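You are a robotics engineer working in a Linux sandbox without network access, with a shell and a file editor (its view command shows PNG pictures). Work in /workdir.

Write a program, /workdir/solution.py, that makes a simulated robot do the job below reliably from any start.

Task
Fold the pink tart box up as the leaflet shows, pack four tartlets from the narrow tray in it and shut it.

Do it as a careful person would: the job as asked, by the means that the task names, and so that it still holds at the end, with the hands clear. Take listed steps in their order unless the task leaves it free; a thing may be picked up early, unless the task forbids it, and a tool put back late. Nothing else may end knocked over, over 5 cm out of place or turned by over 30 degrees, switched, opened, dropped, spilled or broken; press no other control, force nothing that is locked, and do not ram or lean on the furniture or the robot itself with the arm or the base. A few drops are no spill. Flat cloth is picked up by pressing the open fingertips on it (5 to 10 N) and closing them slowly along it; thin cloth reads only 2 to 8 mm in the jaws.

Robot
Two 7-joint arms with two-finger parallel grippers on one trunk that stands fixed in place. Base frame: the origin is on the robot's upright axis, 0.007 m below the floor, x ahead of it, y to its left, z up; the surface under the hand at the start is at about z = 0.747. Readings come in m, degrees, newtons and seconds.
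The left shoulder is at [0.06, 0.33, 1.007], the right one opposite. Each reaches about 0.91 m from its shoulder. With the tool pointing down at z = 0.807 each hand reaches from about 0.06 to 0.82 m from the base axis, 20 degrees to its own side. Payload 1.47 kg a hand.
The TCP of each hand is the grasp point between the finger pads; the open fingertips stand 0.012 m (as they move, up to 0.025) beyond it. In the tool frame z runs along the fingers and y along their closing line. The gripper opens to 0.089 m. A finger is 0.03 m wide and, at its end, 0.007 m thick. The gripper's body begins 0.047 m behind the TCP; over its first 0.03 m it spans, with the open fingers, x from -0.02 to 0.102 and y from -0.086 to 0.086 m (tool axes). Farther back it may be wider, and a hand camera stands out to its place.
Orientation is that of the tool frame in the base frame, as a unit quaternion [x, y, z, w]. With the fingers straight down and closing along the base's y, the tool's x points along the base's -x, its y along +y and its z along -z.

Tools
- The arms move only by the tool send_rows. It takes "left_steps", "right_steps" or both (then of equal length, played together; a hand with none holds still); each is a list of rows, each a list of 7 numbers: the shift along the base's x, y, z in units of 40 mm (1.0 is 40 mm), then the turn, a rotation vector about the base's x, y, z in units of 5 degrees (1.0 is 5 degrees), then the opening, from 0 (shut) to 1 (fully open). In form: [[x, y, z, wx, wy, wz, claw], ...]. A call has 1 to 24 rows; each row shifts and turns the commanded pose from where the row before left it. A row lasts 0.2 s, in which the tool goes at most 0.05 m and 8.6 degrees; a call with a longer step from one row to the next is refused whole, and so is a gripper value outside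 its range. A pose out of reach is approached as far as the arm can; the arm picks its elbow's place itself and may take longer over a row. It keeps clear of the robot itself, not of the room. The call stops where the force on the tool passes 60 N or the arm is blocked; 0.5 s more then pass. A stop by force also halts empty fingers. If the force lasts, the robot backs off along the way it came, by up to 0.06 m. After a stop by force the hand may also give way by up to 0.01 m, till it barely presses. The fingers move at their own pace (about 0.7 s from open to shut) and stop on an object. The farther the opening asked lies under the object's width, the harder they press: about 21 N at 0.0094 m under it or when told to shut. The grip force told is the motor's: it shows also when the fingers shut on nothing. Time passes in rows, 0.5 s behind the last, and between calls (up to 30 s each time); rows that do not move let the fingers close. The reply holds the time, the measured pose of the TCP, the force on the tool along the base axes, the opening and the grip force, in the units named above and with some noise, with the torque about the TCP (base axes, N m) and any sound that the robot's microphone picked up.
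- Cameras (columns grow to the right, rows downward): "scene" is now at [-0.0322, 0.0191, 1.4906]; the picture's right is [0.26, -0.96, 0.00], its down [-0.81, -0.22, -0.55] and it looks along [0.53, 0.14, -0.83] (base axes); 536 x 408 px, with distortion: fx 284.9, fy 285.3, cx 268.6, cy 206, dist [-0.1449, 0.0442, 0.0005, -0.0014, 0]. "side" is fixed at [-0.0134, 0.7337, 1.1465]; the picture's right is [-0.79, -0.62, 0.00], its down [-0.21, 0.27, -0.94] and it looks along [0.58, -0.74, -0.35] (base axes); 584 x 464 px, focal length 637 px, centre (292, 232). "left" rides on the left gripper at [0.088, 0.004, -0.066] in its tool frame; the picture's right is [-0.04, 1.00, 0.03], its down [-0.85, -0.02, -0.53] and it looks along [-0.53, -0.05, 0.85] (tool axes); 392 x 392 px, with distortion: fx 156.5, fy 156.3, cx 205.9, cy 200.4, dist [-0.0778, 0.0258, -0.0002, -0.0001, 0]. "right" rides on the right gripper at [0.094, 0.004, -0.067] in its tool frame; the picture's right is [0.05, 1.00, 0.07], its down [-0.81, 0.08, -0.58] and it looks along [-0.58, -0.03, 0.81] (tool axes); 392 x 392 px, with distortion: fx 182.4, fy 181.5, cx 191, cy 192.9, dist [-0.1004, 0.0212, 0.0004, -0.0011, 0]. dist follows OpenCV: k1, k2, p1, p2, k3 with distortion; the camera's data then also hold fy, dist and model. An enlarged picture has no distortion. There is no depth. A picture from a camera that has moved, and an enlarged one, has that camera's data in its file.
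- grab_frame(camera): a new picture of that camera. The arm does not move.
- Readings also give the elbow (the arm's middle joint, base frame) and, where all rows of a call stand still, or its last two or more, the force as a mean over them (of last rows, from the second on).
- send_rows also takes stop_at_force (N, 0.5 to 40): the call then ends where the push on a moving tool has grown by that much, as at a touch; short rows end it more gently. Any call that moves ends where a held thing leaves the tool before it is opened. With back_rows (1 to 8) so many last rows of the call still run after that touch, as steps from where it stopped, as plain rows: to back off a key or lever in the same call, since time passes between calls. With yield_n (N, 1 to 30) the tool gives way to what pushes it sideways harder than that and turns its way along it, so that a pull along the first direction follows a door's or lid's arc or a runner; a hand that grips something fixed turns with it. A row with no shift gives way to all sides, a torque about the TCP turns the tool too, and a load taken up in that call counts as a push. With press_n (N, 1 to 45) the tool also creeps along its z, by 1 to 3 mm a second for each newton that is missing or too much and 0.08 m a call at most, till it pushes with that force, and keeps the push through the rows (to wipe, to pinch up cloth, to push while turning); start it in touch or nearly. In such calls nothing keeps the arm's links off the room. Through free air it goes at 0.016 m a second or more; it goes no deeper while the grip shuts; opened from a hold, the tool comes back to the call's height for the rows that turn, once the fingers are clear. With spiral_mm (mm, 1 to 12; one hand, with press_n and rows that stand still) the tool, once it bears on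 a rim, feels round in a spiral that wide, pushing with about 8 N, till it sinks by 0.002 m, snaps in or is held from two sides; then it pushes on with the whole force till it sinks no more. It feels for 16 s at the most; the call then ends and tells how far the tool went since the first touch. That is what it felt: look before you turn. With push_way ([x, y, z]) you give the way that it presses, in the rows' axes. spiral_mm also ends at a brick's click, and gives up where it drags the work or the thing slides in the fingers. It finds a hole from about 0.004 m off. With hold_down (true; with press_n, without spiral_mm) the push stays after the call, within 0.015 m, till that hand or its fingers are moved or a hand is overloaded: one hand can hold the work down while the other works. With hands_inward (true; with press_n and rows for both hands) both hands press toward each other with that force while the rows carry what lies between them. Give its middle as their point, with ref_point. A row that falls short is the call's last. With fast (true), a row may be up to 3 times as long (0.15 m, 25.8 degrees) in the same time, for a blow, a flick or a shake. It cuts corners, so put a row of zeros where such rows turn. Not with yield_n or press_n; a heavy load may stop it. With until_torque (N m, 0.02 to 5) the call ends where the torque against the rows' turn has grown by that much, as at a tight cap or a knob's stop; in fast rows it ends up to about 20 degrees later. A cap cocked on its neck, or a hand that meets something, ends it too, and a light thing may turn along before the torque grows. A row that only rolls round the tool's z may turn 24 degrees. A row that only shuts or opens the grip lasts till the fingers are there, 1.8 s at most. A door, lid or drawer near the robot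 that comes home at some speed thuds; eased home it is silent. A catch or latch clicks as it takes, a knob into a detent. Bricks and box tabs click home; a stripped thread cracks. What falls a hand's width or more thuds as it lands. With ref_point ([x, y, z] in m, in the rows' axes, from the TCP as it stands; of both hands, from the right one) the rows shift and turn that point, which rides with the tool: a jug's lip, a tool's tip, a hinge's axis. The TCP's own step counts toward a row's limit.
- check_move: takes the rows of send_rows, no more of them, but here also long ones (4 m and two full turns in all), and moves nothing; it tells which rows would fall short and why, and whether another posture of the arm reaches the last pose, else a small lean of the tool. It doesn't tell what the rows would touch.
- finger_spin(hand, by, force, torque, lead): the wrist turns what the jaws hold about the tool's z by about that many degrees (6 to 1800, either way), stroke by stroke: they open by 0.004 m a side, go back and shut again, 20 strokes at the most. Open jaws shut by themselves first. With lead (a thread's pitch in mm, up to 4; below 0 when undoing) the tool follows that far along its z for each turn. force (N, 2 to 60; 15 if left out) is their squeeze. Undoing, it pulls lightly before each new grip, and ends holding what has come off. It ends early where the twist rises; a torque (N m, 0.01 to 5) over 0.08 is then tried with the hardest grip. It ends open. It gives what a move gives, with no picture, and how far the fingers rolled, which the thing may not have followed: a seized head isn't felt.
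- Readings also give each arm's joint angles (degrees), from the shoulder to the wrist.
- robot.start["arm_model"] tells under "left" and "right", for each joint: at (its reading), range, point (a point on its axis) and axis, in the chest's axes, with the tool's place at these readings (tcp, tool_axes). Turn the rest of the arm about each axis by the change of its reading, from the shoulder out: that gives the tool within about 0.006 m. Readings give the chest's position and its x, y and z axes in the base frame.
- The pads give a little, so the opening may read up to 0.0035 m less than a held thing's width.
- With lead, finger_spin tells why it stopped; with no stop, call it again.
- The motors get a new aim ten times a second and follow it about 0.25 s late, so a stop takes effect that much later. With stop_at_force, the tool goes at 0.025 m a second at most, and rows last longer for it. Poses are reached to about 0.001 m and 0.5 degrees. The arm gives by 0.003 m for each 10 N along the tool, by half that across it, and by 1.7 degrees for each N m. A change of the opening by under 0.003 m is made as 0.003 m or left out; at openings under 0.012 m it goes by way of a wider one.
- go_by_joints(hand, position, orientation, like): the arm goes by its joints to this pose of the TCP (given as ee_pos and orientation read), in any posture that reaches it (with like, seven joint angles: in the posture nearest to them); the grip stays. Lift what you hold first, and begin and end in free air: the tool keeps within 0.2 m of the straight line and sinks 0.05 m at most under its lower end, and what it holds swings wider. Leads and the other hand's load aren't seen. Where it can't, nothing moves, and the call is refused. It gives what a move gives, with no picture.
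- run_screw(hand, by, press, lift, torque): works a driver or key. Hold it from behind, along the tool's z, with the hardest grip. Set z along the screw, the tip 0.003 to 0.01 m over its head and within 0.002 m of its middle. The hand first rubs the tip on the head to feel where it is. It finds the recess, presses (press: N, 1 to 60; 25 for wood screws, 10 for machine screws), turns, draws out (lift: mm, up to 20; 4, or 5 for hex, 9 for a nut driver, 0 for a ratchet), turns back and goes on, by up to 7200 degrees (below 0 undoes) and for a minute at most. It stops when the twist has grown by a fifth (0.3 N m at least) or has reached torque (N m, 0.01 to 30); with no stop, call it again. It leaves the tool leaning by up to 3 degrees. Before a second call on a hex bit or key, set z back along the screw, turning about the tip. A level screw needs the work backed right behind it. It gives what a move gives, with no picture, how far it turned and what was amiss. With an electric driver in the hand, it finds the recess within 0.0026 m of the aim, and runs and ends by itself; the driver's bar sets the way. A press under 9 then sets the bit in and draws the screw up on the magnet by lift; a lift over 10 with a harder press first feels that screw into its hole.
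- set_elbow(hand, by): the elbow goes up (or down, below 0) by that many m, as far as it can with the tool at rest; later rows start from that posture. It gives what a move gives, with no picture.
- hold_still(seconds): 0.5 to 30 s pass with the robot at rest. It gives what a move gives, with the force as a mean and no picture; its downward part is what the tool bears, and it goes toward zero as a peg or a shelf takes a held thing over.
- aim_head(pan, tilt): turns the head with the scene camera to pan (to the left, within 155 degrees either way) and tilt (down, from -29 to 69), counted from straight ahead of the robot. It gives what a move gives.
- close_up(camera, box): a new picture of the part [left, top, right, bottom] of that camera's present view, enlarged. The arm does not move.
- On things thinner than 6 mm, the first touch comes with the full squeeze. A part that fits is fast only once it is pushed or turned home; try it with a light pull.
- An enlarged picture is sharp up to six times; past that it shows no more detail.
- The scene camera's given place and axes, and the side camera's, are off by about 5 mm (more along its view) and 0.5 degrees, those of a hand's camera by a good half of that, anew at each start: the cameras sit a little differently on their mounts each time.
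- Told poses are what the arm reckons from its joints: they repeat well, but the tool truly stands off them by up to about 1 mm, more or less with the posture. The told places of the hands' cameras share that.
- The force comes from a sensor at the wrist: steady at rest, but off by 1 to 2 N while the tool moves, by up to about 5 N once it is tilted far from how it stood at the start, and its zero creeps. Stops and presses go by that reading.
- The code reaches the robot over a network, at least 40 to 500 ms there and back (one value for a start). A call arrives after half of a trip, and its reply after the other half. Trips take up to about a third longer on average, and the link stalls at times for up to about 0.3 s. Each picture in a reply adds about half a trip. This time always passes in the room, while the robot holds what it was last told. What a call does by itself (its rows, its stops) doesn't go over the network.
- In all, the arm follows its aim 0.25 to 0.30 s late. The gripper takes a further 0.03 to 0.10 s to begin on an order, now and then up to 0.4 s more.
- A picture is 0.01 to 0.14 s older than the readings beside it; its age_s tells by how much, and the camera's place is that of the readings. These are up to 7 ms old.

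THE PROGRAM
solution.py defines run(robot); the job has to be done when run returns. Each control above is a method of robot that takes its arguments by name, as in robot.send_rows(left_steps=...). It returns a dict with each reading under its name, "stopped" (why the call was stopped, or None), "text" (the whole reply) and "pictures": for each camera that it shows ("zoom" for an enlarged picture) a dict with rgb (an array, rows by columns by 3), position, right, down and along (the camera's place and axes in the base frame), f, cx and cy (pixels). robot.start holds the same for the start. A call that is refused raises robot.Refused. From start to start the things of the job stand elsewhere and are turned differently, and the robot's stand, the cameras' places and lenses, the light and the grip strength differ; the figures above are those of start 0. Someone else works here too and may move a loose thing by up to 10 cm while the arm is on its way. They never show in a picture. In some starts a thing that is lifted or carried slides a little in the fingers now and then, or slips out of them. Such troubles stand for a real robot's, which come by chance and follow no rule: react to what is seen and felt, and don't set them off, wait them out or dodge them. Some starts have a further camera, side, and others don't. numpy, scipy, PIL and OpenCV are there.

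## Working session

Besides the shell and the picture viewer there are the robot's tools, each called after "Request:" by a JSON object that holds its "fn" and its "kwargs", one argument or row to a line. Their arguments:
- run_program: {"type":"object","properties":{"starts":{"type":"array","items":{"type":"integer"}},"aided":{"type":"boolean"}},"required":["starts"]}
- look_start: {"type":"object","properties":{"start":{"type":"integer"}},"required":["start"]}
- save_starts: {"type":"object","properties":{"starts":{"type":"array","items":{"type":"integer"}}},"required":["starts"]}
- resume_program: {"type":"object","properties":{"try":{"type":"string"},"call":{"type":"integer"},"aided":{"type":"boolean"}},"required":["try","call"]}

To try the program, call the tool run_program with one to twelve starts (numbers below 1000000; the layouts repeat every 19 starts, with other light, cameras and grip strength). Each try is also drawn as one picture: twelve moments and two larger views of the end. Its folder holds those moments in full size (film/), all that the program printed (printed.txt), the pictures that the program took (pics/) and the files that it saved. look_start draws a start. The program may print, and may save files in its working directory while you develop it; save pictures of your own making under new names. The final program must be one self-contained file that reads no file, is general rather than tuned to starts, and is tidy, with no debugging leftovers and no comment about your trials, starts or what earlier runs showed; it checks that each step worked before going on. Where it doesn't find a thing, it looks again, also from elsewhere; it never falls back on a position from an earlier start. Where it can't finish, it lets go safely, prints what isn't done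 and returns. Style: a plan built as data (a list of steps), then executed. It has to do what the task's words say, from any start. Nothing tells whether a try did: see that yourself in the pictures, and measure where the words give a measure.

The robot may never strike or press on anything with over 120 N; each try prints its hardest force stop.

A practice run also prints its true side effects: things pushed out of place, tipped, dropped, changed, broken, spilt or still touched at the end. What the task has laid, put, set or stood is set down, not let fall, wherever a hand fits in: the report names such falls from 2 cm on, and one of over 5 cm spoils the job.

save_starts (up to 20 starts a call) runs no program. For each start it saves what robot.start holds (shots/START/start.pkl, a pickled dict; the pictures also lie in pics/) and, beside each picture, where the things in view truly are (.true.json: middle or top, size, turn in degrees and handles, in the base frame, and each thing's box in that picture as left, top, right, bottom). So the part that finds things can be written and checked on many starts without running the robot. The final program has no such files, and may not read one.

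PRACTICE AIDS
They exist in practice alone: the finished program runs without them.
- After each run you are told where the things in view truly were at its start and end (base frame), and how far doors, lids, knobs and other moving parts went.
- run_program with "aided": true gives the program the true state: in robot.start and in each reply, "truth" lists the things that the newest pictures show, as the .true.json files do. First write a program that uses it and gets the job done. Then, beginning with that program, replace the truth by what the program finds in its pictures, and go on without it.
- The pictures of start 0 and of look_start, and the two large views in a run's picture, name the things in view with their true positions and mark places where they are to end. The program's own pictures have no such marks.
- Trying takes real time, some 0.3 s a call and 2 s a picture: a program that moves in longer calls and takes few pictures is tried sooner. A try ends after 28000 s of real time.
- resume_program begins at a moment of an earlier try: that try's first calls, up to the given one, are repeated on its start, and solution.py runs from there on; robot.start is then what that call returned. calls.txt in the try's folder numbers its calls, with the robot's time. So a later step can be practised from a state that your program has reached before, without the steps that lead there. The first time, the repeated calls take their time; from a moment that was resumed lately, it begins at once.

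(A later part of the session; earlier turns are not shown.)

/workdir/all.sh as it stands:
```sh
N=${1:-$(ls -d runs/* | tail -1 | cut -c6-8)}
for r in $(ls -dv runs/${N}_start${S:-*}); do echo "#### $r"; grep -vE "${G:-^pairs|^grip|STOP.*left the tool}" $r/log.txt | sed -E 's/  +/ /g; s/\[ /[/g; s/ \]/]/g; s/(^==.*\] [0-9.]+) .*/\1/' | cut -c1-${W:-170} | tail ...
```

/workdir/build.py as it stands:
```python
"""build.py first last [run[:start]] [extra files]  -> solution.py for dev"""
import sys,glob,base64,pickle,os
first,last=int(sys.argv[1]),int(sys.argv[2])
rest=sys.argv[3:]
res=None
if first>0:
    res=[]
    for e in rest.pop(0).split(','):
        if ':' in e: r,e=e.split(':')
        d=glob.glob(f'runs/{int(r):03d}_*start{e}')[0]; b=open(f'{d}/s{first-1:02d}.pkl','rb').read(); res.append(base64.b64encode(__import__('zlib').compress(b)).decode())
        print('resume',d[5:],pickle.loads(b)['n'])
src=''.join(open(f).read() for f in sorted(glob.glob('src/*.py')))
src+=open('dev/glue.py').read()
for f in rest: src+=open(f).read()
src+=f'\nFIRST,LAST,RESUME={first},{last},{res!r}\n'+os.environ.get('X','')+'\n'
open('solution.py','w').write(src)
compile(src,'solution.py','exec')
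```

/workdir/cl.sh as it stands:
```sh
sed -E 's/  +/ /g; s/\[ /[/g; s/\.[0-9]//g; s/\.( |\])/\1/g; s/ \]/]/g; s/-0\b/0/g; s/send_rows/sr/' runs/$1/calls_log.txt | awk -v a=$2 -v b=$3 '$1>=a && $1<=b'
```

Request:
{"fn": "run_program", "kwargs": {
  "starts": [204,202],
  "aided": true
}}

```text
start 204: the program ran to its end; ended at 718 s after 467 calls; force stops 0; side effects: party box is still touched; picture: runs/101_start204/film.png
truly, at the start (base frame, m): pink tart box middle [0.508, -0.249, 0.749], turned -175.0 degrees; tartlet middle [0.574, 0.067, 0.763], turned -80.0 degrees; pink tart box inside top [0.508, -0.251, 0.75], turned -175.0 degrees; tartlet middle [0.754, 0.022, 0.763], turned -7.0 degrees; tartlet middle [0.474, 0.08, 0.763], turned 70.0 degrees; tartlet middle [0.647, 0.027, 0.763], turned 102.0 degrees; pump barrel middle [0.45, 0.177, 0.774], turned -131.0 degrees; seal ring middle [0.384, 0.182, 0.752], turned -128.0 degrees; plunger spring middle [0.547, 0.191, 0.761], turned -79.0 degrees; pink tart box right side middle [0.395, -0.259, 0.749], turned to -0.0 degrees (shut 90.0, open 0.0); plunger knob middle [0.51, 0.318, 0.762], turned 88.0 degrees; drip tray middle [0.405, 0.318, 0.757], turned -90.0 degrees; pink tart box right front ear middle [0.385, -0.143, 0.749], turned to -0.0 degrees (shut 90.0, open 0.0); pump plunger middle [0.629, 0.26, 0.809], turned -100.0 degrees; pink tart box right back ear middle [0.405, -0.374, 0.749], turned to 0.0 degrees (shut 90.0, open 0.0); pink tart box front wall middle [0.498, -0.133, 0.749], turned to -0.0 degrees (shut 90.0, open 0.0)
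truly, at the end (base frame, m): pink tart box middle [0.494, -0.153, 0.749], turned 178.0 degrees; tartlet middle [0.574, 0.067, 0.763], turned -80.0 degrees; pink tart box inside top [0.494, -0.154, 0.75], turned 178.0 degrees; tartlet middle [0.754, 0.022, 0.763], turned -7.0 degrees; tartlet middle [0.474, 0.08, 0.763], turned 70.0 degrees; tartlet middle [0.647, 0.027, 0.763], turned 102.0 degrees; pink tart box inner wall middle [0.497, -0.068, 0.778], turned to 102.5 degrees (shut 90.0, open 0.0); pink tart box front wall middle [0.497, -0.063, 0.777], turned to 89.6 degrees (shut 90.0, open 0.0); pink tart box wall top middle [0.497, -0.065, 0.804], turned to 76.6 degrees (shut 90.0, open 0.0); pink tart box lid flap middle [0.483, -0.484, 0.785], turned to 34.8 degrees (shut 90.0, open 0.0); pink tart box right front ear middle [0.44, -0.063, 0.777], turned to 89.6 degrees (shut 90.0, open 0.0); pink tart box right side middle [0.408, -0.15, 0.777], turned to 88.8 degrees (shut 90.0, open 0.0); pink tart box left front ear middle [0.554, -0.067, 0.777], turned to 89.9 degrees (shut 90.0, open 0.0); pink tart box left side middle [0.581, -0.155, 0.777], turned to 88.6 degrees (shut 90.0, open 0.0); pink tart box right back ear middle [0.433, -0.24, 0.777], turned to 86.4 degrees (shut 90.0, open 0.0); pink tart box left back ear middle [0.549, -0.246, 0.777], turned to 80.6 degrees (shut 90.0, open 0.0)
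truly, parts that move: pink tart box right side turns from 90 (shut) to 0 (open) degrees: -0 at the start, -0 to 150.2 on the way, 88.8 at the end; pink tart box right front ear turns from 90 (shut) to 0 (open) degrees: -0 at the start, -27.7 to 149.9 on the way, 89.6 at the end; pink tart box right back ear turns from 90 (shut) to 0 (open) degrees: 0 at the start, -27.7 to 150 on the way, 86.4 at the end; pink tart box front wall turns from 90 (shut) to 0 (open) degrees: -0 at the start, -0 to 90.5 on the way, 89.6 at the end; pink tart box inner wall turns from 90 (shut) to 0 (open) degrees: -0 at the start, -0 to 128.5 on the way, 102.5 at the end; pink tart box wall top turns from 90 (shut) to 0 (open) degrees: -0 at the start, -2.5 to 88.6 on the way, 76.6 at the end; pink tart box left side turns from 90 (shut) to 0 (open) degrees: -0 at the start, -0 to 149.4 on the way, 88.6 at the end; pink tart box back wall turns from 90 (shut) to 0 (open) degrees: -0 at the start, -4 to 86.1 on the way, 63.8 at the end

start 202: the program ran to its end; ended at 880 s after 686 calls; force stops 0; side effects: none; picture: runs/101_start202/film.png
truly, at the start (base frame, m): pink tart box middle [0.527, -0.195, 0.74], turned -175.0 degrees; tartlet middle [0.478, 0.125, 0.755], turned -68.0 degrees; pink tart box inside top [0.527, -0.197, 0.741], turned -175.0 degrees; tartlet middle [0.616, 0.15, 0.755], turned 0.0 degrees; tartlet middle [0.533, 0.156, 0.755], turned -179.0 degrees; tartlet middle [0.711, 0.155, 0.755], turned -173.0 degrees; pump barrel middle [0.498, 0.242, 0.765], turned -75.0 degrees; plunger spring middle [0.502, 0.312, 0.752], turned -118.0 degrees; seal ring middle [0.371, 0.29, 0.743], turned -56.0 degrees; plunger knob middle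 [0.542, 0.374, 0.752], turned 111.0 degrees; drip tray middle [0.42, 0.389, 0.748], turned -83.0 degrees; narrow tray middle [0.583, 0.162, 0.743], turned -82.0 degrees; pump plunger middle [0.637, 0.369, 0.799], turned -89.0 degrees; pink tart box right side middle [0.414, -0.205, 0.74], turned to -0.0 degrees (shut 90.0, open 0.0); pink tart box right front ear middle [0.405, -0.089, 0.74], turned to -0.0 degrees (shut 90.0, open 0.0); pump nozzle middle [0.636, 0.424, 0.768], turned -89.0 degrees
truly, at the end (base frame, m): pink tart box middle [0.529, -0.195, 0.74], turned -175.0 degrees; tartlet middle [0.478, 0.125, 0.755], turned -68.0 degrees; pink tart box inside top [0.529, -0.196, 0.741], turned -175.0 degrees; tartlet middle [0.616, 0.15, 0.755], turned 0.0 degrees; tartlet middle [0.533, 0.156, 0.755], turned -179.0 degrees; tartlet middle [0.711, 0.155, 0.755], turned -173.0 degrees; pink tart box left side middle [0.641, -0.185, 0.74], turned to 0.1 degrees (shut 90.0, open 0.0); pink tart box front wall middle [0.519, -0.078, 0.74], turned to 0.0 degrees (shut 90.0, open 0.0); pink tart box back wall middle [0.539, -0.311, 0.74], turned to 0.0 degrees (shut 90.0, open 0.0); pink tart box left front ear middle [0.631, -0.069, 0.74], turned to 0.1 degrees (shut 90.0, open 0.0); pink tart box left back ear middle [0.651, -0.301, 0.74], turned to 0.2 degrees (shut 90.0, open 0.0); pink tart box wall top middle [0.516, -0.049, 0.74], turned to -0.0 degrees (shut 90.0, open 0.0); pink tart box right side middle [0.416, -0.204, 0.74], turned to 0.0 degrees (shut 90.0, open 0.0); pink tart box inner wall middle [0.514, -0.02, 0.74], turned to -0.0 degrees (shut 90.0, open 0.0); pink tart box right front ear middle [0.406, -0.088, 0.74], turned to 0.0 degrees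 (shut 90.0, open 0.0); pink tart box right back ear middle [0.426, -0.32, 0.74], turned to 0.1 degrees (shut 90.0, open 0.0)
truly, parts that move: pink tart box right side turns from 90 (shut) to 0 (open) degrees: -0 at the start, -0 to 1.1 on the way, 0 at the end; pink tart box right front ear turns from 90 (shut) to 0 (open) degrees: -0 at the start, -0 to -0 on the way, 0 at the end; pink tart box inner wall turns from 90 (shut) to 0 (open) degrees: -0 at the start, -0 to -0 on the way, -0 at the end; pink tart box front wall turns from 90 (shut) to 0 (open) degrees: -0 at the start, -0 to 0.1 on the way, 0 at the end; pink tart box right back ear turns from 90 (shut) to 0 (open) degrees: 0 at the start, 0 to 0.2 on the way, 0.1 at the end; pink tart box wall top turns from 90 (shut) to 0 (open) degrees: -0 at the start, -0 to -0 on the way, -0 at the end; pink tart box back wall turns from 90 (shut) to 0 (open) degrees: -0 at the start, -0 to 0.1 on the way, 0 at the end; pink tart box right lid wing turns from 90 (shut) to 0 (open) degrees: 0 at the start, 0 to 0 on the way, 0 at the end
```

```bash
cd /workdir && W=220 S=202 T=60 G='^$|STOP.*left the tool' bash all.sh 101; echo; W=200 S=204 T=400 G='^$|STOP.*left the tool|^ [0-9]+ [lr] ' bash all.sh 101 | grep -vE '^ [0-9]+ [lr] ' | tail -30
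```

```text
#### runs/101_start202
pairs 2.1 left peel(0,-1,8) pin(20,-56,0,89,90) [-16. 42. 40. 86. -21. 81. 23.] [56. 32. 1. 97. 2. 37. -31.] gap 37.0
(0.7,31.7)1.1 (0.6,3.7)-0.0 (9.5,5.8)-0.0 (9.5,2.4)0.0 (0.3,-0.1)0.0 TROUBLE peel the near side: the left hand does not feel the card
 look 193 0.98 [-0.3 0.5 0.5 -0.1] ns=-1/0
(1.2,7.0)0.0 
pairs 2.7 left peel(0,-1,9) pin(20,-56,0,89,90) [-16. 42. 40. 86. -21. 81. 23.] [56. 32. 1. 97. 2. 37. -31.] gap 37.0
(0.7,35.6)0.0 (0.6,3.3)-0.0 (10.0,5.2)0.0 (9.2,2.7)0.0 (0.2,0.3)0.0 TROUBLE peel the near side: the left hand does not feel the card
 look 232 0.98 [-0.4 0.4 0.5 -0.1] ns=-1/0
pairs 2.1 left peel(0,-1,10) pin(20,-56,0,89,90) [-16. 42. 40. 86. -21. 81. 23.] [56. 32. 1. 97. 2. 37. -31.] gap 37.0
(1.4,36.3)0.0 (1.2,4.0)-0.0 (10.9,5.8)0.0 (11.3,4.5)0.0 (0.4,-0.2)0.0 TROUBLE peel the near side: the left hand does not feel the card
 look 262 0.98 [-0.3 0.3 0.5 -0.1] ns=-1/0
TROUBLE raise the near side: the near side stays flat
 look 265 0.98 [-0.4 0.2 0.5 -0.2] ns=-1/0
pairs 2.1 left peel(0,-1,8) pin(20,-56,0,89,90) [-16. 42. 40. 86. -21. 81. 23.] [56. 32. 1. 97. 2. 37. -31.] gap 37.0
(0.9,34.7)0.0 (1.0,3.7)-0.0 (9.5,5.1)-0.0 (8.7,0.4)0.0 (0.6,-0.2)0.0 TROUBLE peel the near side: the left hand does not feel the card
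 look 296 0.98 [-0.3 0.2 0.5 -0.1] ns=-1/0
(1.2,7.7)0.0 
pairs 2.7 left peel(0,-1,9) pin(20,-56,0,89,90) [-16. 42. 40. 86. -21. 81. 23.] [56. 32. 1. 97. 2. 37. -31.] gap 37.0
(1.3,33.8)0.0 (0.6,3.6)-0.0 (9.0,4.8)0.2 (10.2,5.1)1.0 (0.4,-0.3)1.0 TROUBLE peel the near side: the left hand does not feel the card
 look 339 0.98 [-0.4 0.2 0.4 -0.2] ns=-0/1
pairs 2.4 left peel(0,-1,10) pin(20,-56,0,89,90) [-23. 48. 52. 85. -29. 84. 29.] [56. 32. 1. 97. 2. 37. -31.] gap 37.0
(0.9,31.7)1.0 (0.8,3.5)-0.0 (11.0,4.6)-0.0 (11.0,4.8)-0.0 (0.4,0.4)0.0 TROUBLE peel the near side: the left hand does not feel the card
 look 369 0.98 [-0.3 0.3 0.5 -0.2] ns=-1/0
TROUBLE raise the near side: the near side stays flat
 look 372 0.98 [-0.3 0.3 0.5 -0.2] ns=-1/0
pairs 2.3 left peel(0,-1,8) pin(20,-56,0,89,90) [-23. 48. 52. 85. -29. 84. 29.] [56. 32. 1. 97. 2. 37. -31.] gap 37.0
(0.4,32.1)0.0 (1.7,4.5)-0.0 (9.4,5.8)-0.0 (9.8,1.3)-0.0 (0.6,0.3)0.0 TROUBLE peel the near side: the left hand does not feel the card
 look 401 0.98 [-0.5 0.3 0.5 -0.2] ns=-1/0
(0.3,7.6)0.0 
pairs 2.7 left peel(0,-1,9) pin(20,-56,0,89,90) [-16. 43. 40. 86. -21. 81. 23.] [56. 32. 1. 97. 2. 37. -31.] gap 37.0
(1.3,31.7)0.0 (0.8,4.1)-0.0 (9.8,5.3)-0.0 (10.5,2.8)-0.0 (0.4,-0.5)0.0 TROUBLE peel the near side: the left hand does not feel the card
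 look 442 0.98 [-0.4 0.3 0.5 -0.2] ns=-1/0
pairs 2.4 left peel(0,-1,10) pin(20,-56,0,89,90) [-23. 48. 52. 85. -29. 84. 29.] [56. 32. 1. 97. 2. 37. -31.] gap 37.0
(0.7,33.4)0.0 (0.5,3.3)-0.0 (10.5,4.8)-0.0 (10.7,4.2)-0.0 (0.2,-0.1)0.0 TROUBLE peel the near side: the left hand does not feel the card
 look 470 0.98 [-0.3 0.3 0.5 -0.1] ns=-1/0
TROUBLE raise the near side: the near side stays flat
 look 473 0.98 [-0.4 0.3 0.5 -0.1] ns=-1/0
pairs 2.3 left peel(0,-1,8) pin(20,-56,0,89,90) [-23. 48. 52. 85. -29. 84. 29.] [56. 32. 1. 97. 2. 37. -31.] gap 37.0
(0.7,35.8)0.0 (0.6,4.3)-0.0 (8.7,6.5)-0.0 (9.5,2.8)0.0 (0.2,-0.3)0.0 TROUBLE peel the near side: the left hand does not feel the card
 look 506 0.98 [-0.3 0.2 0.5 -0.1] ns=-1/0
(0.1,7.2)0.0 
pairs 2.7 left peel(0,-1,9) pin(20,-56,0,89,90) [-16. 43. 40. 86. -21. 81. 23.] [56. 32. 1. 97. 2. 37. -31.] gap 37.0
(1.1,34.4)0.0 (0.8,3.2)-0.0 (9.6,5.1)-0.0 (10.3,3.1)-0.0 (0.2,-0.1)0.0 TROUBLE peel the near side: the left hand does not feel the card
 look 546 0.98 [-0.2 0.1 0.5 -0.1] ns=-1/0
pairs 2.4 left peel(0,-1,10) pin(20,-56,0,89,90) [-23. 48. 52. 85. -29. 84. 29.] [56. 32. 1. 97. 2. 37. -31.] gap 37.0
(0.4,32.0)0.0 (0.5,3.6)-0.0 (11.6,5.8)-0.0 (11.6,4.7)-0.0 (0.1,-0.5)0.0 TROUBLE peel the near side: the left hand does not feel the card
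 look 575 0.98 [-0.3 0.2 0.5 -0.1] ns=-1/0
TROUBLE raise the near side: the near side stays flat
 look 578 0.98 [-0.2 0.1 0.5 -0.1] ns=-1/0
pairs 2.3 left peel(0,-1,8) pin(20,-56,0,89,90) [-23. 48. 52. 85. -29. 84. 29.] [56. 32. 1. 97. 2. 37. -31.] gap 37.0
(0.7,31.8)0.0 (1.1,3.8)-0.0 (8.6,4.5)-0.0 (8.9,1.5)-0.0 (0.4,-0.4)0.0 TROUBLE peel the near side: the left hand does not feel the card
 look 608 0.98 [-0.4 0.2 0.5 -0.1] ns=-1/0
(0.7,7.9)0.0 
pairs 2.7 left peel(0,-1,9) pin(20,-56,0,89,90) [-16. 43. 40. 86. -21. 81. 23.] [56. 32. 1. 97. 2. 37. -31.] gap 37.0
(2.0,34.1)0.0 (1.2,4.7)-0.0 (9.8,5.6)-0.0 (9.4,5.6)-0.0 (0.3,0.3)0.0 TROUBLE peel the near side: the left hand does not feel the card
 look 651 0.98 [-0.4 0.2 0.5 -0.1] ns=-1/0
pairs 2.4 left peel(0,-1,10) pin(20,-56,0,89,90) [-23. 48. 52. 85. -29. 84. 29.] [56. 32. 1. 97. 2. 37. -31.] gap 37.0
(0.5,32.1)0.0 (0.3,4.2)-0.0 (11.4,6.4)-0.0 (11.0,4.8)-0.0 (0.2,0.0)0.0 TROUBLE peel the near side: the left hand does not feel the card
 look 685 0.98 [-0.4 0. 0.5 -0.1] ns=-1/0
TROUBLE raise the near side: the near side stays flat
== 1 raise the near side False t=879 real=1000 call=686 [528.2 -194.5 740.5] 184.8

pairs 6.0 right swing_ear(150,26,90) pin(-20,0,-60) [47. 32. 3. 97. 19. 36. -53.] [-30. -20. 5. 157. 29. 59. -45.] gap 29.0
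(3.5,34.8)-12.0 look 195 0.90 [-1.5 0.3 0.6 0.3] nbe=85/86
== 4 turn in the near back ear True t=329 real=442 call=196 [461.6 -233.9 749.9] 181.3
 look 206 0.76 [-1.2 0.1 0.8 0.3] fbe=77/81
== 5 turn in the far back ear True t=347 real=469 call=207 [462.3 -234.1 749.9] 181.2
pairs 3.2 left swing_ear(150,0,90)f pin(20,0,35) [-2. -0. 4. 139. 29. 45. 69.] [59. 17. 0. 114. -0. 49. -120.] gap 22.0
(1.6,33.6)-10.2 look 229 0.79 [-0.4 -0. 0.9 -0.] nfe=83/87
== 6 turn in the near front ear True t=385 real=512 call=230 [463.3 -234.2 749.9] 180.9
 look 240 0.92 [-0.2 -0.5 0.9 -0.] ffe=95/87
== 7 turn in the far front ear True t=403 real=538 call=241 [463.6 -234.7 749.9] 180.9
(0.4,4.6)0.0/-0.0/0.0 (7.8,6.6)0.0/-0.0/0.0 (7.9,6.2)0.7/0.6/0.6 (7.5,2.0)-0.0/13.4/13.6 (7.6,6.5)0.1/-0.1/-0.0 (8.7,7.7)-0.0/9.2/41.6 look 262 0.95 [-0.5 -0.7 0.8 -0.] iw=16/18
pairs 6.1 left raise_wall(55,56,1) pin(20,0,35) [-37. -0. 39. 139. 29. 45. 69.] [46. 13. -2. 123. -10. 29. -118.] gap 8.0
(1.2,33.0)0.0/-0.4/18.5 (1.3,34.6)0.0/-0.4/18.5 look 292 0.81 [-0.6 0.1 1. -0.] fw=45/46 wt=21/2 iw=32/47
== 8 raise the front wall True t=499 real=667 call=293 [463.8 -235. 749.9] 181.1
pairs 7.9 left roll_over()f seat_tabs(28,-25) [-19. 1. 17. 138. 38. 49. 59.] [35. 22. 1. 113. 45. 34. 2.] gap 21.0
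(1.1,36.1)46.4/1.5/47.3 308 l [-45. -159. 85.] w0 [-0.2 -0.3 -0.1] [464.5 -235.2 748.9] 181.1 ns=84 fs=83 nfe=87 nbe=86 ffe=87 fbe=81 fw=46 wt=2 iw=47
 ! 333 heard: click, click
(2.6,34.4)90.3/87.5/93.0 == 9 lock the inner wall over the ears True t=562 real=752 call=339 [464.3 -232.1 749.9] 180.9 ns=89 fs=89 nfe=90 nbe=85 ffe=90 fbe=85 fw=90 wt=88 iw=92
== 10 make room round the lid True t=595 real=790 call=367 [492.9 -152.2 749.9] 178.2
pairs 2.0 right peel(0,-1,8)f pin(-20,0,-30) [33. 31. 11. 100. 15. 37. -60.] [-10. 2. -13. 137. 19. 32. 144.] gap 181.0
(1.3,32.4)0.0/0.0/0.0 383 r [-15. 340. 91.] w57 [-0.2 -0.1 -0.1] [493. -152.7 749.2] 178.1 ns=89 fs=89 nfe=90 nbe=86 ffe=90 fbe=80 fw=90 wt=87 iw=92
(1.4,3.3)0.0/-0.0/-0.0 387 r [-15. 323. 10.] w57 [-0.1 -0.2 -0.2] [492.8 -152.8 749.2] 177.9 ns=89 fs=89 nfe=90 nbe=86 ffe=90 fbe=85 fw=90 wt=87 iw=92
(7.0,2.0)0.0/-0.0/-0.0 392 r [-16. 333. 9.] w58 [-0.2 7.5 0.1] [492.8 -152.8 749.2] 177.9 ns=89 fs=89 nfe=90 nbe=86 ffe=90 fbe=85 fw=90 wt=87 iw=92 f=4
(7.1,1.7)0.0/-0.0/1.1 399 r [-16. 333. 11.] w58 [-0.4 7.1 0.] [492.8 -152.7 749.2] 177.9 ns=89 fs=89 nfe=90 nbe=86 ffe=90 fbe=85 fw=90 wt=87 iw=92 l=1 f=4
(7.7,0.4)0.0/1.4/13.7 404 r [-15. 335. 23.] w57 [0.1 0.2 0.] [493. -152.6 749.2] 178.1 ns=89 fs=89 nfe=90 nbe=86 ffe=90 fbe=85 fw=90 wt=87 iw=92 f=1
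(8.5,0.9)0.0/-0.0/1.0 410 r [-16. 333. 11.] w58 [0.2 8.3 0.3] [492.9 -152.4 749.2] 177.9 ns=89 fs=89 nfe=90 nbe=86 ffe=90 fbe=85 fw=90 wt=87 iw=92 f=8
(5.5,3.0)0.0/-0.0/44.8 419 r [-15. 323. 41.] w57 [-0.1 -0.3 -0.1] [493.1 -152.3 749.2] 178.0 ns=89 fs=89 nfe=90 nbe=86 ffe=90 fbe=85 fw=90 wt=87 iw=92 f=22
 look 424 0.92 [-0.4 -0.2 0.7 -0.] f=20/22
 look 466 0.75 [-0.4 -0.6 0.9 -0.1] bw=5/5 f=36/35
== 11 raise the back wall and the lid True t=716 real=954 call=467 [493.7 -153.1 749.9] 178.0
```

View /workdir/runs/101_start202/film.png

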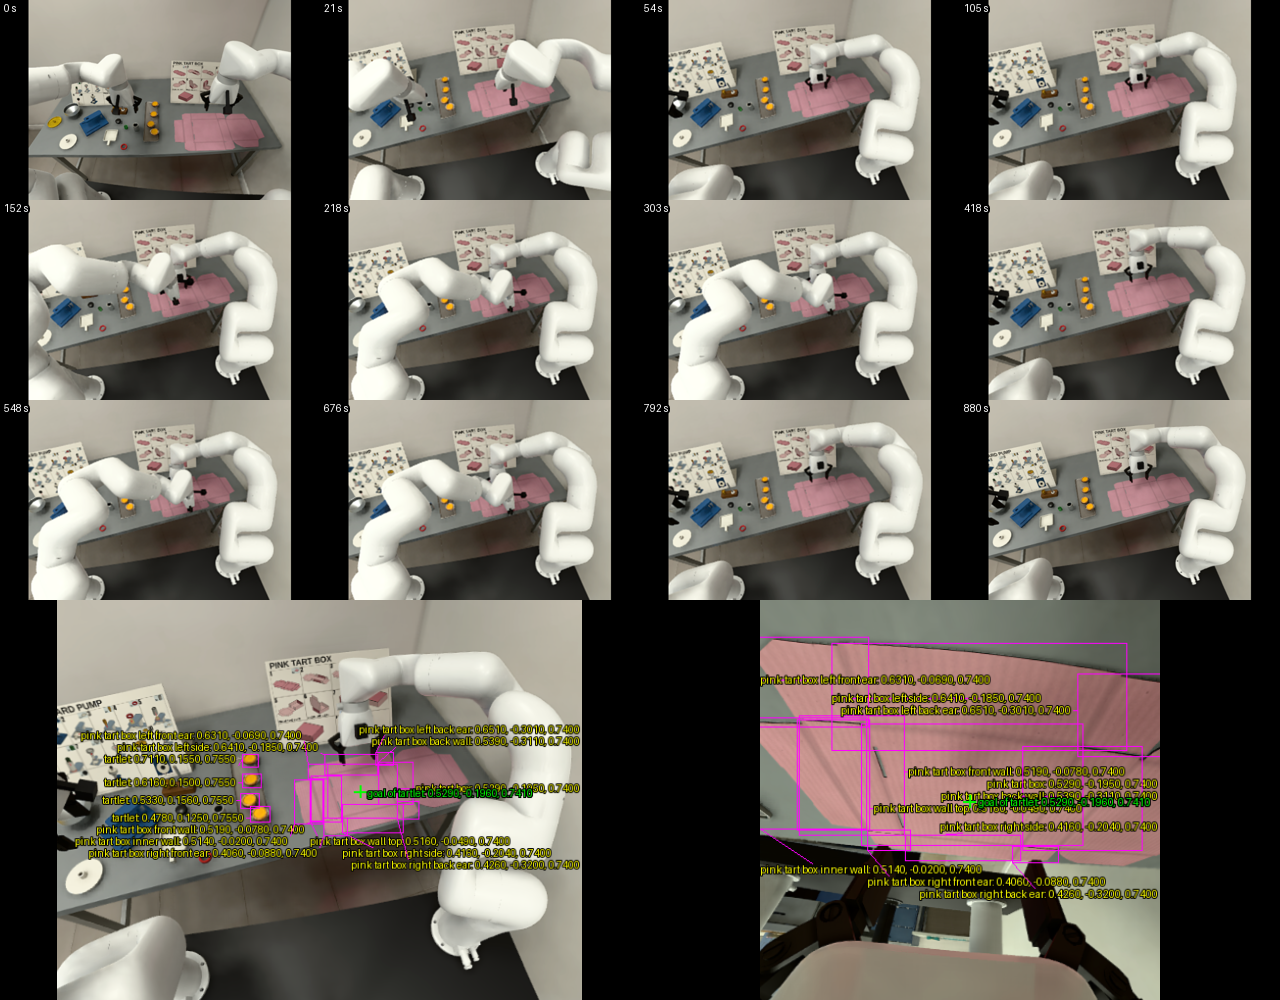

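```bash
cd /workdir && grep -E '^ +(42[0-9]|4[3-6][0-9]) [lr] ' runs/101_start204/log.txt | sed -E 's/  +/ /g; s/\[ /[/g; s/ns=.*fbe=[0-9]+//' | cut -c1-140 | awk 'NR%2==0'; X="TRACE=[1]; MARGINS=(7,)" python3 build.py 0 1
```

```text
 421 r [-15. 340. 90.] w57 [0.2 0. 0. ] [493.2 -152.2 749.2] 178.1  fw=90 wt=87 iw=92 f=22
 431 r [3. 349. 10.] w50 [0.1 -0.1 0. ] [493.1 -152.4 749.2] 178.0  fw=90 wt=87 iw=92 f=22
 433 r [2. 335. 16.] w50 [-0.2 0.4 -0.2] [493.1 -152.4 749.2] 178.0  fw=90 wt=87 iw=92 l=1 f=24
 435 r [2. 331. 27.] w45 [1.1 1.6 -0.2] [493.1 -152.4 749.2] 178.0  fw=90 wt=87 iw=92 l=1 f=38
 437 r [1. 329. 32.] w32 [-0.5 1.2 0.1] [493.1 -152.4 749.2] 178.0  fw=90 wt=87 iw=92 f=54
 439 r [0. 323. 35.] w21 [-0.4 1. 0.6] [493.1 -152.4 749.2] 177.9  fw=90 wt=87 iw=92 f=70
 441 r [-1. 307. 28.] w22 [-1. 1.8 0.8] [493.1 -152.4 749.2] 177.9  fw=90 wt=87 iw=92 f=88
 443 r [-0. 312. 72.] w2 [-2.6 0.9 -0.1] [493.2 -152.4 749.2] 177.9  fw=90 wt=87 iw=92 l=8 f=73
 445 r [-0. 273. 154.] w2 [-0.2 -2.5 -2.6] [493.3 -152.4 749.2] 177.8  fw=90 wt=87 iw=92 l=19 f=50
 447 r [1. 207. 214.] w2 [-0.4 -2.6 -5.3] [493.1 -152.6 749. ] 177.7  fw=90 wt=77 iw=102 f=30
 449 r [0. 123. 249.] w2 [1.8 -1.3 -8.2] [493.2 -152.6 749.1] 177.7  fw=90 wt=77 iw=102 bw=74 f=15
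 452 r [-0. 123. 249.] w2 [0.8 -1.7 -7.3] [493.4 -152.6 749.1] 177.8  fw=90 wt=77 iw=102 bw=75 f=14
 454 r [0. 209. 218.] w2 [0.7 -3.3 -4.9] [493.6 -152.6 749. ] 178.0  fw=90 wt=77 iw=102 f=30
 456 r [-0. 278. 156.] w2 [2.1 -3.1 -1.9] [493.6 -152.8 749.1] 177.9  fw=90 wt=77 iw=102 l=6 f=47
 458 r [-1. 316. 74.] w2 [-0.6 -0.5 0.3] [493.6 -152.8 749.1] 177.9  fw=90 wt=77 iw=102 l=6 f=64
 461 r [-1. 323. 29.] w40 [0.2 0.2 0.5] [493.8 -152.7 749.1] 178.0  fw=90 wt=77 iw=102 l=4 f=44
 463 r [-1. 339. 89.] w40 [0.1 -0.4 0.2] [494.1 -152.6 749.1] 178.1  fw=90 wt=77 iw=102 f=35
```

Request:
{"fn": "run_program", "kwargs": {
  "starts": [202],
  "aided": true
}}

```text
start 202: the program ran to its end; ended at 213 s after 205 calls; force stops 0; side effects: none; picture: runs/102_start202/film.png
truly, at the start (base frame, m): pink tart box middle [0.527, -0.195, 0.74], turned -175.0 degrees; tartlet middle [0.478, 0.125, 0.755], turned -68.0 degrees; pink tart box inside top [0.527, -0.197, 0.741], turned -175.0 degrees; tartlet middle [0.616, 0.15, 0.755], turned 0.0 degrees; tartlet middle [0.533, 0.156, 0.755], turned -179.0 degrees; tartlet middle [0.711, 0.155, 0.755], turned -173.0 degrees; pump barrel middle [0.498, 0.242, 0.765], turned -75.0 degrees; plunger spring middle [0.502, 0.312, 0.752], turned -118.0 degrees; seal ring middle [0.371, 0.29, 0.743], turned -56.0 degrees; plunger knob middle [0.542, 0.374, 0.752], turned 111.0 degrees; drip tray middle [0.42, 0.389, 0.748], turned -83.0 degrees; narrow tray middle [0.583, 0.162, 0.743], turned -82.0 degrees; pump plunger middle [0.637, 0.369, 0.799], turned -89.0 degrees; pink tart box right side middle [0.414, -0.205, 0.74], turned to -0.0 degrees (shut 90.0, open 0.0); pink tart box right front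 ear middle [0.405, -0.089, 0.74], turned to -0.0 degrees (shut 90.0, open 0.0); pump nozzle middle [0.636, 0.424, 0.768], turned -89.0 degrees
truly, at the end (base frame, m): pink tart box middle [0.527, -0.195, 0.74], turned -175.0 degrees; tartlet middle [0.478, 0.125, 0.755], turned -68.0 degrees; pink tart box inside top [0.527, -0.196, 0.741], turned -175.0 degrees; tartlet middle [0.616, 0.15, 0.755], turned 0.0 degrees; tartlet middle [0.533, 0.156, 0.755], turned -179.0 degrees; tartlet middle [0.711, 0.155, 0.755], turned -173.0 degrees; pink tart box left side middle [0.64, -0.186, 0.74], turned to 0.0 degrees (shut 90.0, open 0.0); pink tart box front wall middle [0.517, -0.079, 0.74], turned to 0.0 degrees (shut 90.0, open 0.0); pink tart box back wall middle [0.537, -0.311, 0.74], turned to 0.0 degrees (shut 90.0, open 0.0); pink tart box left front ear middle [0.63, -0.069, 0.74], turned to 0.0 degrees (shut 90.0, open 0.0); pink tart box left back ear middle [0.649, -0.301, 0.74], turned to 0.0 degrees (shut 90.0, open 0.0); pink tart box wall top middle [0.515, -0.05, 0.74], turned to -0.0 degrees (shut 90.0, open 0.0); pink tart box right side middle [0.415, -0.205, 0.74], turned to 0.0 degrees (shut 90.0, open 0.0); pink tart box inner wall middle [0.512, -0.021, 0.74], turned to -0.0 degrees (shut 90.0, open 0.0); pink tart box right front ear middle [0.405, -0.089, 0.74], turned to 0.0 degrees (shut 90.0, open 0.0); pink tart box right back ear middle [0.425, -0.32, 0.74], turned to 0.0 degrees (shut 90.0, open 0.0)
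truly, parts that move: pink tart box right side turns from 90 (shut) to 0 (open) degrees: -0 at the start, -0 to 1.2 on the way, 0 at the end; pink tart box right front ear turns from 90 (shut) to 0 (open) degrees: -0 at the start, -0 to -0 on the way, 0 at the end; pink tart box inner wall turns from 90 (shut) to 0 (open) degrees: -0 at the start, -0 to -0 on the way, -0 at the end; pink tart box front wall turns from 90 (shut) to 0 (open) degrees: -0 at the start, -0 to -0 on the way, 0 at the end; pink tart box right back ear turns from 90 (shut) to 0 (open) degrees: 0 at the start, 0 to 0 on the way, 0 at the end; pink tart box wall top turns from 90 (shut) to 0 (open) degrees: -0 at the start, -0 to -0 on the way, -0 at the end; pink tart box back wall turns from 90 (shut) to 0 (open) degrees: -0 at the start, -0 to -0 on the way, 0 at the end; pink tart box right lid wing turns from 90 (shut) to 0 (open) degrees: 0 at the start, 0 to 0 on the way, 0 at the end
```

```bash
cd /workdir && grep -E '[0-9]+ [lr] \[' runs/102_start202/log.txt | sed -E 's/  +/ /g; s/\[ /[/g' | cut -c1-140 | head -44; bash cl.sh 102_start202 70 100
```

```text
(0.7,33.2)0.0 74 l [118. 15. 90.] w57 [0.1 0.1 0.2] [526.9 -195.4 740. ] 184.9 
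 75 l [100. 15. 16.] w57 [-0.3 -0.1 0.1] [526.9 -195.4 740. ] 184.9 
 76 l [100. 15. 7.] w57 [-0.3 1. 2.3] [526.9 -195.4 740. ] 184.9 
 77 l [100. 15. 7.] w57 [0. 0. 4.5] [526.9 -195.4 740. ] 184.9 
(0.0,4.5)-0.0 78 l [100. 15. 10.] w57 [0.3 0.3 0.4] [526.9 -195.4 740. ] 184.9 
 79 l [118. 15. 9.] w57 [0. 0. 0.4] [526.9 -195.4 740. ] 184.9 
 80 l [117. 15. 5.] w58 [1.1 -1.8 2.8] [526.9 -195.4 740. ] 184.9 
 81 l [115. 16. 5.] w58 [4. -2.5 4.2] [526.9 -195.4 740. ] 184.9 
 82 l [114. 16. 5.] w59 [10.6 -4.6 5.4] [526.9 -195.4 740. ] 184.9 
 83 l [115. 16. 5.] w59 [9.9 -3.9 5.4] [526.9 -195.4 740. ] 184.9 
 84 l [115. 16. 5.] w59 [8.4 -4.3 4.9] [526.9 -195.4 740. ] 184.9 
(9.4,4.9)0.0 85 l [115. 16. 5.] w58 [7.1 -0.5 -2. ] [526.9 -195.4 740. ] 184.9 
 86 l [115. 16. 5.] w58 [7.1 -0.7 -2. ] [526.9 -195.4 740. ] 184.9 
 87 l [118. 15. 10.] w57 [-0.3 0.2 0.3] [526.9 -195.4 740. ] 184.9 
 88 l [121. 15. 9.] w57 [-0.3 0. 0.1] [526.9 -195.4 740. ] 184.9 
 89 l [120. 15. 4.] w57 [-0.1 0.2 0.1] [526.9 -195.4 740. ] 184.9 
 90 l [119. 16. 3.] w58 [3.8 0.5 0.2] [526.9 -195.4 740. ] 184.9 
 91 l [118. 16. 3.] w59 [10.4 -3.1 2.5] [526.9 -195.4 740. ] 184.9 
 92 l [118. 16. 3.] w59 [8.7 -2. 2. ] [526.9 -195.4 740. ] 184.9 
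(8.9,2.0)0.0 93 l [109. 15. 10.] w57 [-0.5 -0.2 0.2] [526.9 -195.4 740. ] 184.9 
 94 l [108. 16. 16.] w57 [0. 0.1 0.1] [526.9 -195.4 740. ] 184.9 
 95 l [107. 15. 22.] w57 [0.2 -0. 0.1] [526.9 -195.4 740. ] 184.9 
 96 l [107. 15. 22.] w57 [-0.1 0. 0.3] [526.9 -195.4 740. ] 184.9 
 109 r [0. 15. 87.] w89 [0.1 0.3 -0.1] [526.9 -195.4 740. ] 184.9 
 110 r [0. 15. 5.] w89 [0.3 -0.1 -0.1] [526.9 -195.4 740. ] 184.9 
 111 r [-0. 15. 3.] w89 [1.8 1.5 7.5] [526.9 -195.4 740. ] 184.9 
 112 r [0. 15. 3.] w89 [-0.6 -0.7 6.2] [526.9 -195.4 740. ] 184.9 
(0.9,6.2)0.0 113 r [-19. 16. 3.] w90 [5.6 0.1 8.8] [527. -195.4 740. ] 184.9 
 114 r [-20. 17. 87.] w89 [0.1 0.2 -0.4] [527. -195.4 740. ] 184.9 
(1.1,35.6)0.0 131 l [118. 15. 90.] w57 [-0.1 0. 0.2] [527. -195.4 740. ] 184.9 
 132 l [100. 15. 16.] w57 [-0.3 -0.2 0.2] [527. -195.4 740. ] 184.9 
 133 l [100. 15. 7.] w57 [-0.6 -0.4 2.6] [527. -195.4 740. ] 184.9 
 134 l [100. 15. 7.] w57 [-0.6 -0.2 3. ] [527. -195.4 740. ] 184.9 
 135 l [100. 15. 6.] w57 [0. -1.1 4.1] [527. -195.4 740. ] 184.9 
(1.1,4.1)-0.0 136 l [100. 15. 9.] w57 [-0.3 -0.5 0.4] [527. -195.4 740. ] 184.9 
 137 l [118. 14. 9.] w57 [-0.6 -0.2 0.2] [527. -195.3 740. ] 184.9 
 138 l [118. 15. 5.] w57 [1.3 -1.8 3. ] [527. -195.3 740. ] 184.9 
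 139 l [117. 15. 5.] w58 [6.5 -4.5 5.7] [527. -195.3 740. ] 184.9 
 140 l [114. 16. 5.] w58 [6.5 -1.9 3.5] [527. -195.3 740. ] 184.9 
 141 l [111. 16. 5.] w58 [8.4 -3.4 5.2] [527. -195.4 740. ] 184.9 
(9.0,5.2)0.1 142 l [111. 17. 6.] w58 [7.3 -0.6 0. ] [527. -195.4 740.1] 184.9 ns=1
 143 l [111. 17. 6.] w58 [7.2 -0.8 0.2] [527.1 -195.4 740.1] 184.9 ns=1
 144 l [113. 15. 10.] w57 [-0. -0.3 0.3] [527.2 -195.4 740.1] 184.9 ns=1
 145 l [116. 16. 10.] w57 [-0.2 -0.2 0.1] [527.2 -195.4 740.1] 184.9 ns=1
70 sr 3 L 1 [407 -214 851] [0 0 0] 57 [570 -191 756] [0 0 33] 89 0
74 sr 1 L 2 [408 -214 851] [0 0 0] 57 [570 -191 756] [-1 0 33] 89 0
75 sr 7 L 2 [426 -213 777] [0 0 0] 57 [570 -191 756] [-1 0 33] 89 0
76 sr 3 L 1 [426 -213 768] [0 -1 2] 57 [570 -191 756] [0 0 33] 89 0
77 sr 1 L 0 [425 -213 768] [0 0 4] 57 [570 -191 756] [0 0 33] 89 0
78 sr 2 L 1 [426 -213 771] [0 0 0] 57 [570 -191 756] [-1 0 33] 89 0
79 sr 2 L 1 [408 -214 770] [0 0 0] 57 [570 -191 756] [0 0 33] 89 0
80 sr 2 L 1 [408 -214 766] [-1 1 2] 57 [570 -191 756] [0 0 33] 89 0
81 sr 2 L 1 [411 -215 766] [-4 2 4] 58 [570 -191 756] [0 0 33] 89 0
82 sr 3 L 1 [412 -215 765] [-10 3 5] 59 [570 -191 756] [0 0 32] 89 0
83 sr 1 L 0 [412 -215 765] [-10 3 5] 59 [570 -191 756] [0 0 32] 89 0
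84 sr 1 L 0 [412 -215 765] [-8 3 4] 58 [570 -191 756] [0 0 33] 89 0
85 sr 2 L 1 [411 -215 766] [-6 0 -2] 58 [570 -191 756] [0 0 33] 89 0
86 sr 1 L 0 [411 -215 766] [-6 0 -2] 58 [570 -191 756] [0 0 33] 89 0
87 sr 5 L 1 [408 -215 771] [0 0 0] 57 [570 -191 756] [0 0 33] 89 0
88 sr 1 L 0 [405 -215 770] [0 0 0] 57 [570 -191 756] [0 0 33] 89 0
89 sr 2 L 1 [406 -215 765] [0 0 0] 57 [570 -191 756] [0 0 33] 89 0
90 sr 2 L 1 [407 -216 764] [-3 0 0] 57 [570 -191 756] [0 0 33] 89 0
91 sr 3 L 1 [408 -216 764] [-10 2 2] 59 [570 -191 756] [0 0 33] 89 0
92 sr 1 L 0 [408 -216 764] [-8 1 1] 58 [570 -191 756] [0 0 32] 89 0
93 sr 3 L 1 [416 -214 771] [0 0 0] 57 [570 -191 756] [-1 0 33] 89 0
94 sr 3 L 1 [418 -214 777] [0 0 0] 57 [570 -191 756] [0 0 33] 89 0
95 sr 3 L 1 [419 -214 782] [0 0 0] 57 [570 -191 756] [0 0 33] 89 0
96 sr 1 L 0 [419 -214 782] [0 0 0] 57 [570 -191 756] [0 0 33] 89 0
97 hold_still 0 R 2 [419 -214 782] [0 0 0] 57 [570 -191 756] [0 0 33] 89 0
98 sr 4 L 1 [412 -201 846] [0 0 0] 65 [570 -191 756] [0 0 33] 89 0
99 sr 3 L 1 [412 -110 886] [0 0 0] 65 [570 -191 756] [0 0 33] 89 0
100 go_by_joints 0 L 2 [299 419 1069] [0 0 0] 65 [570 -191 756] [0 0 33] 89 0
```

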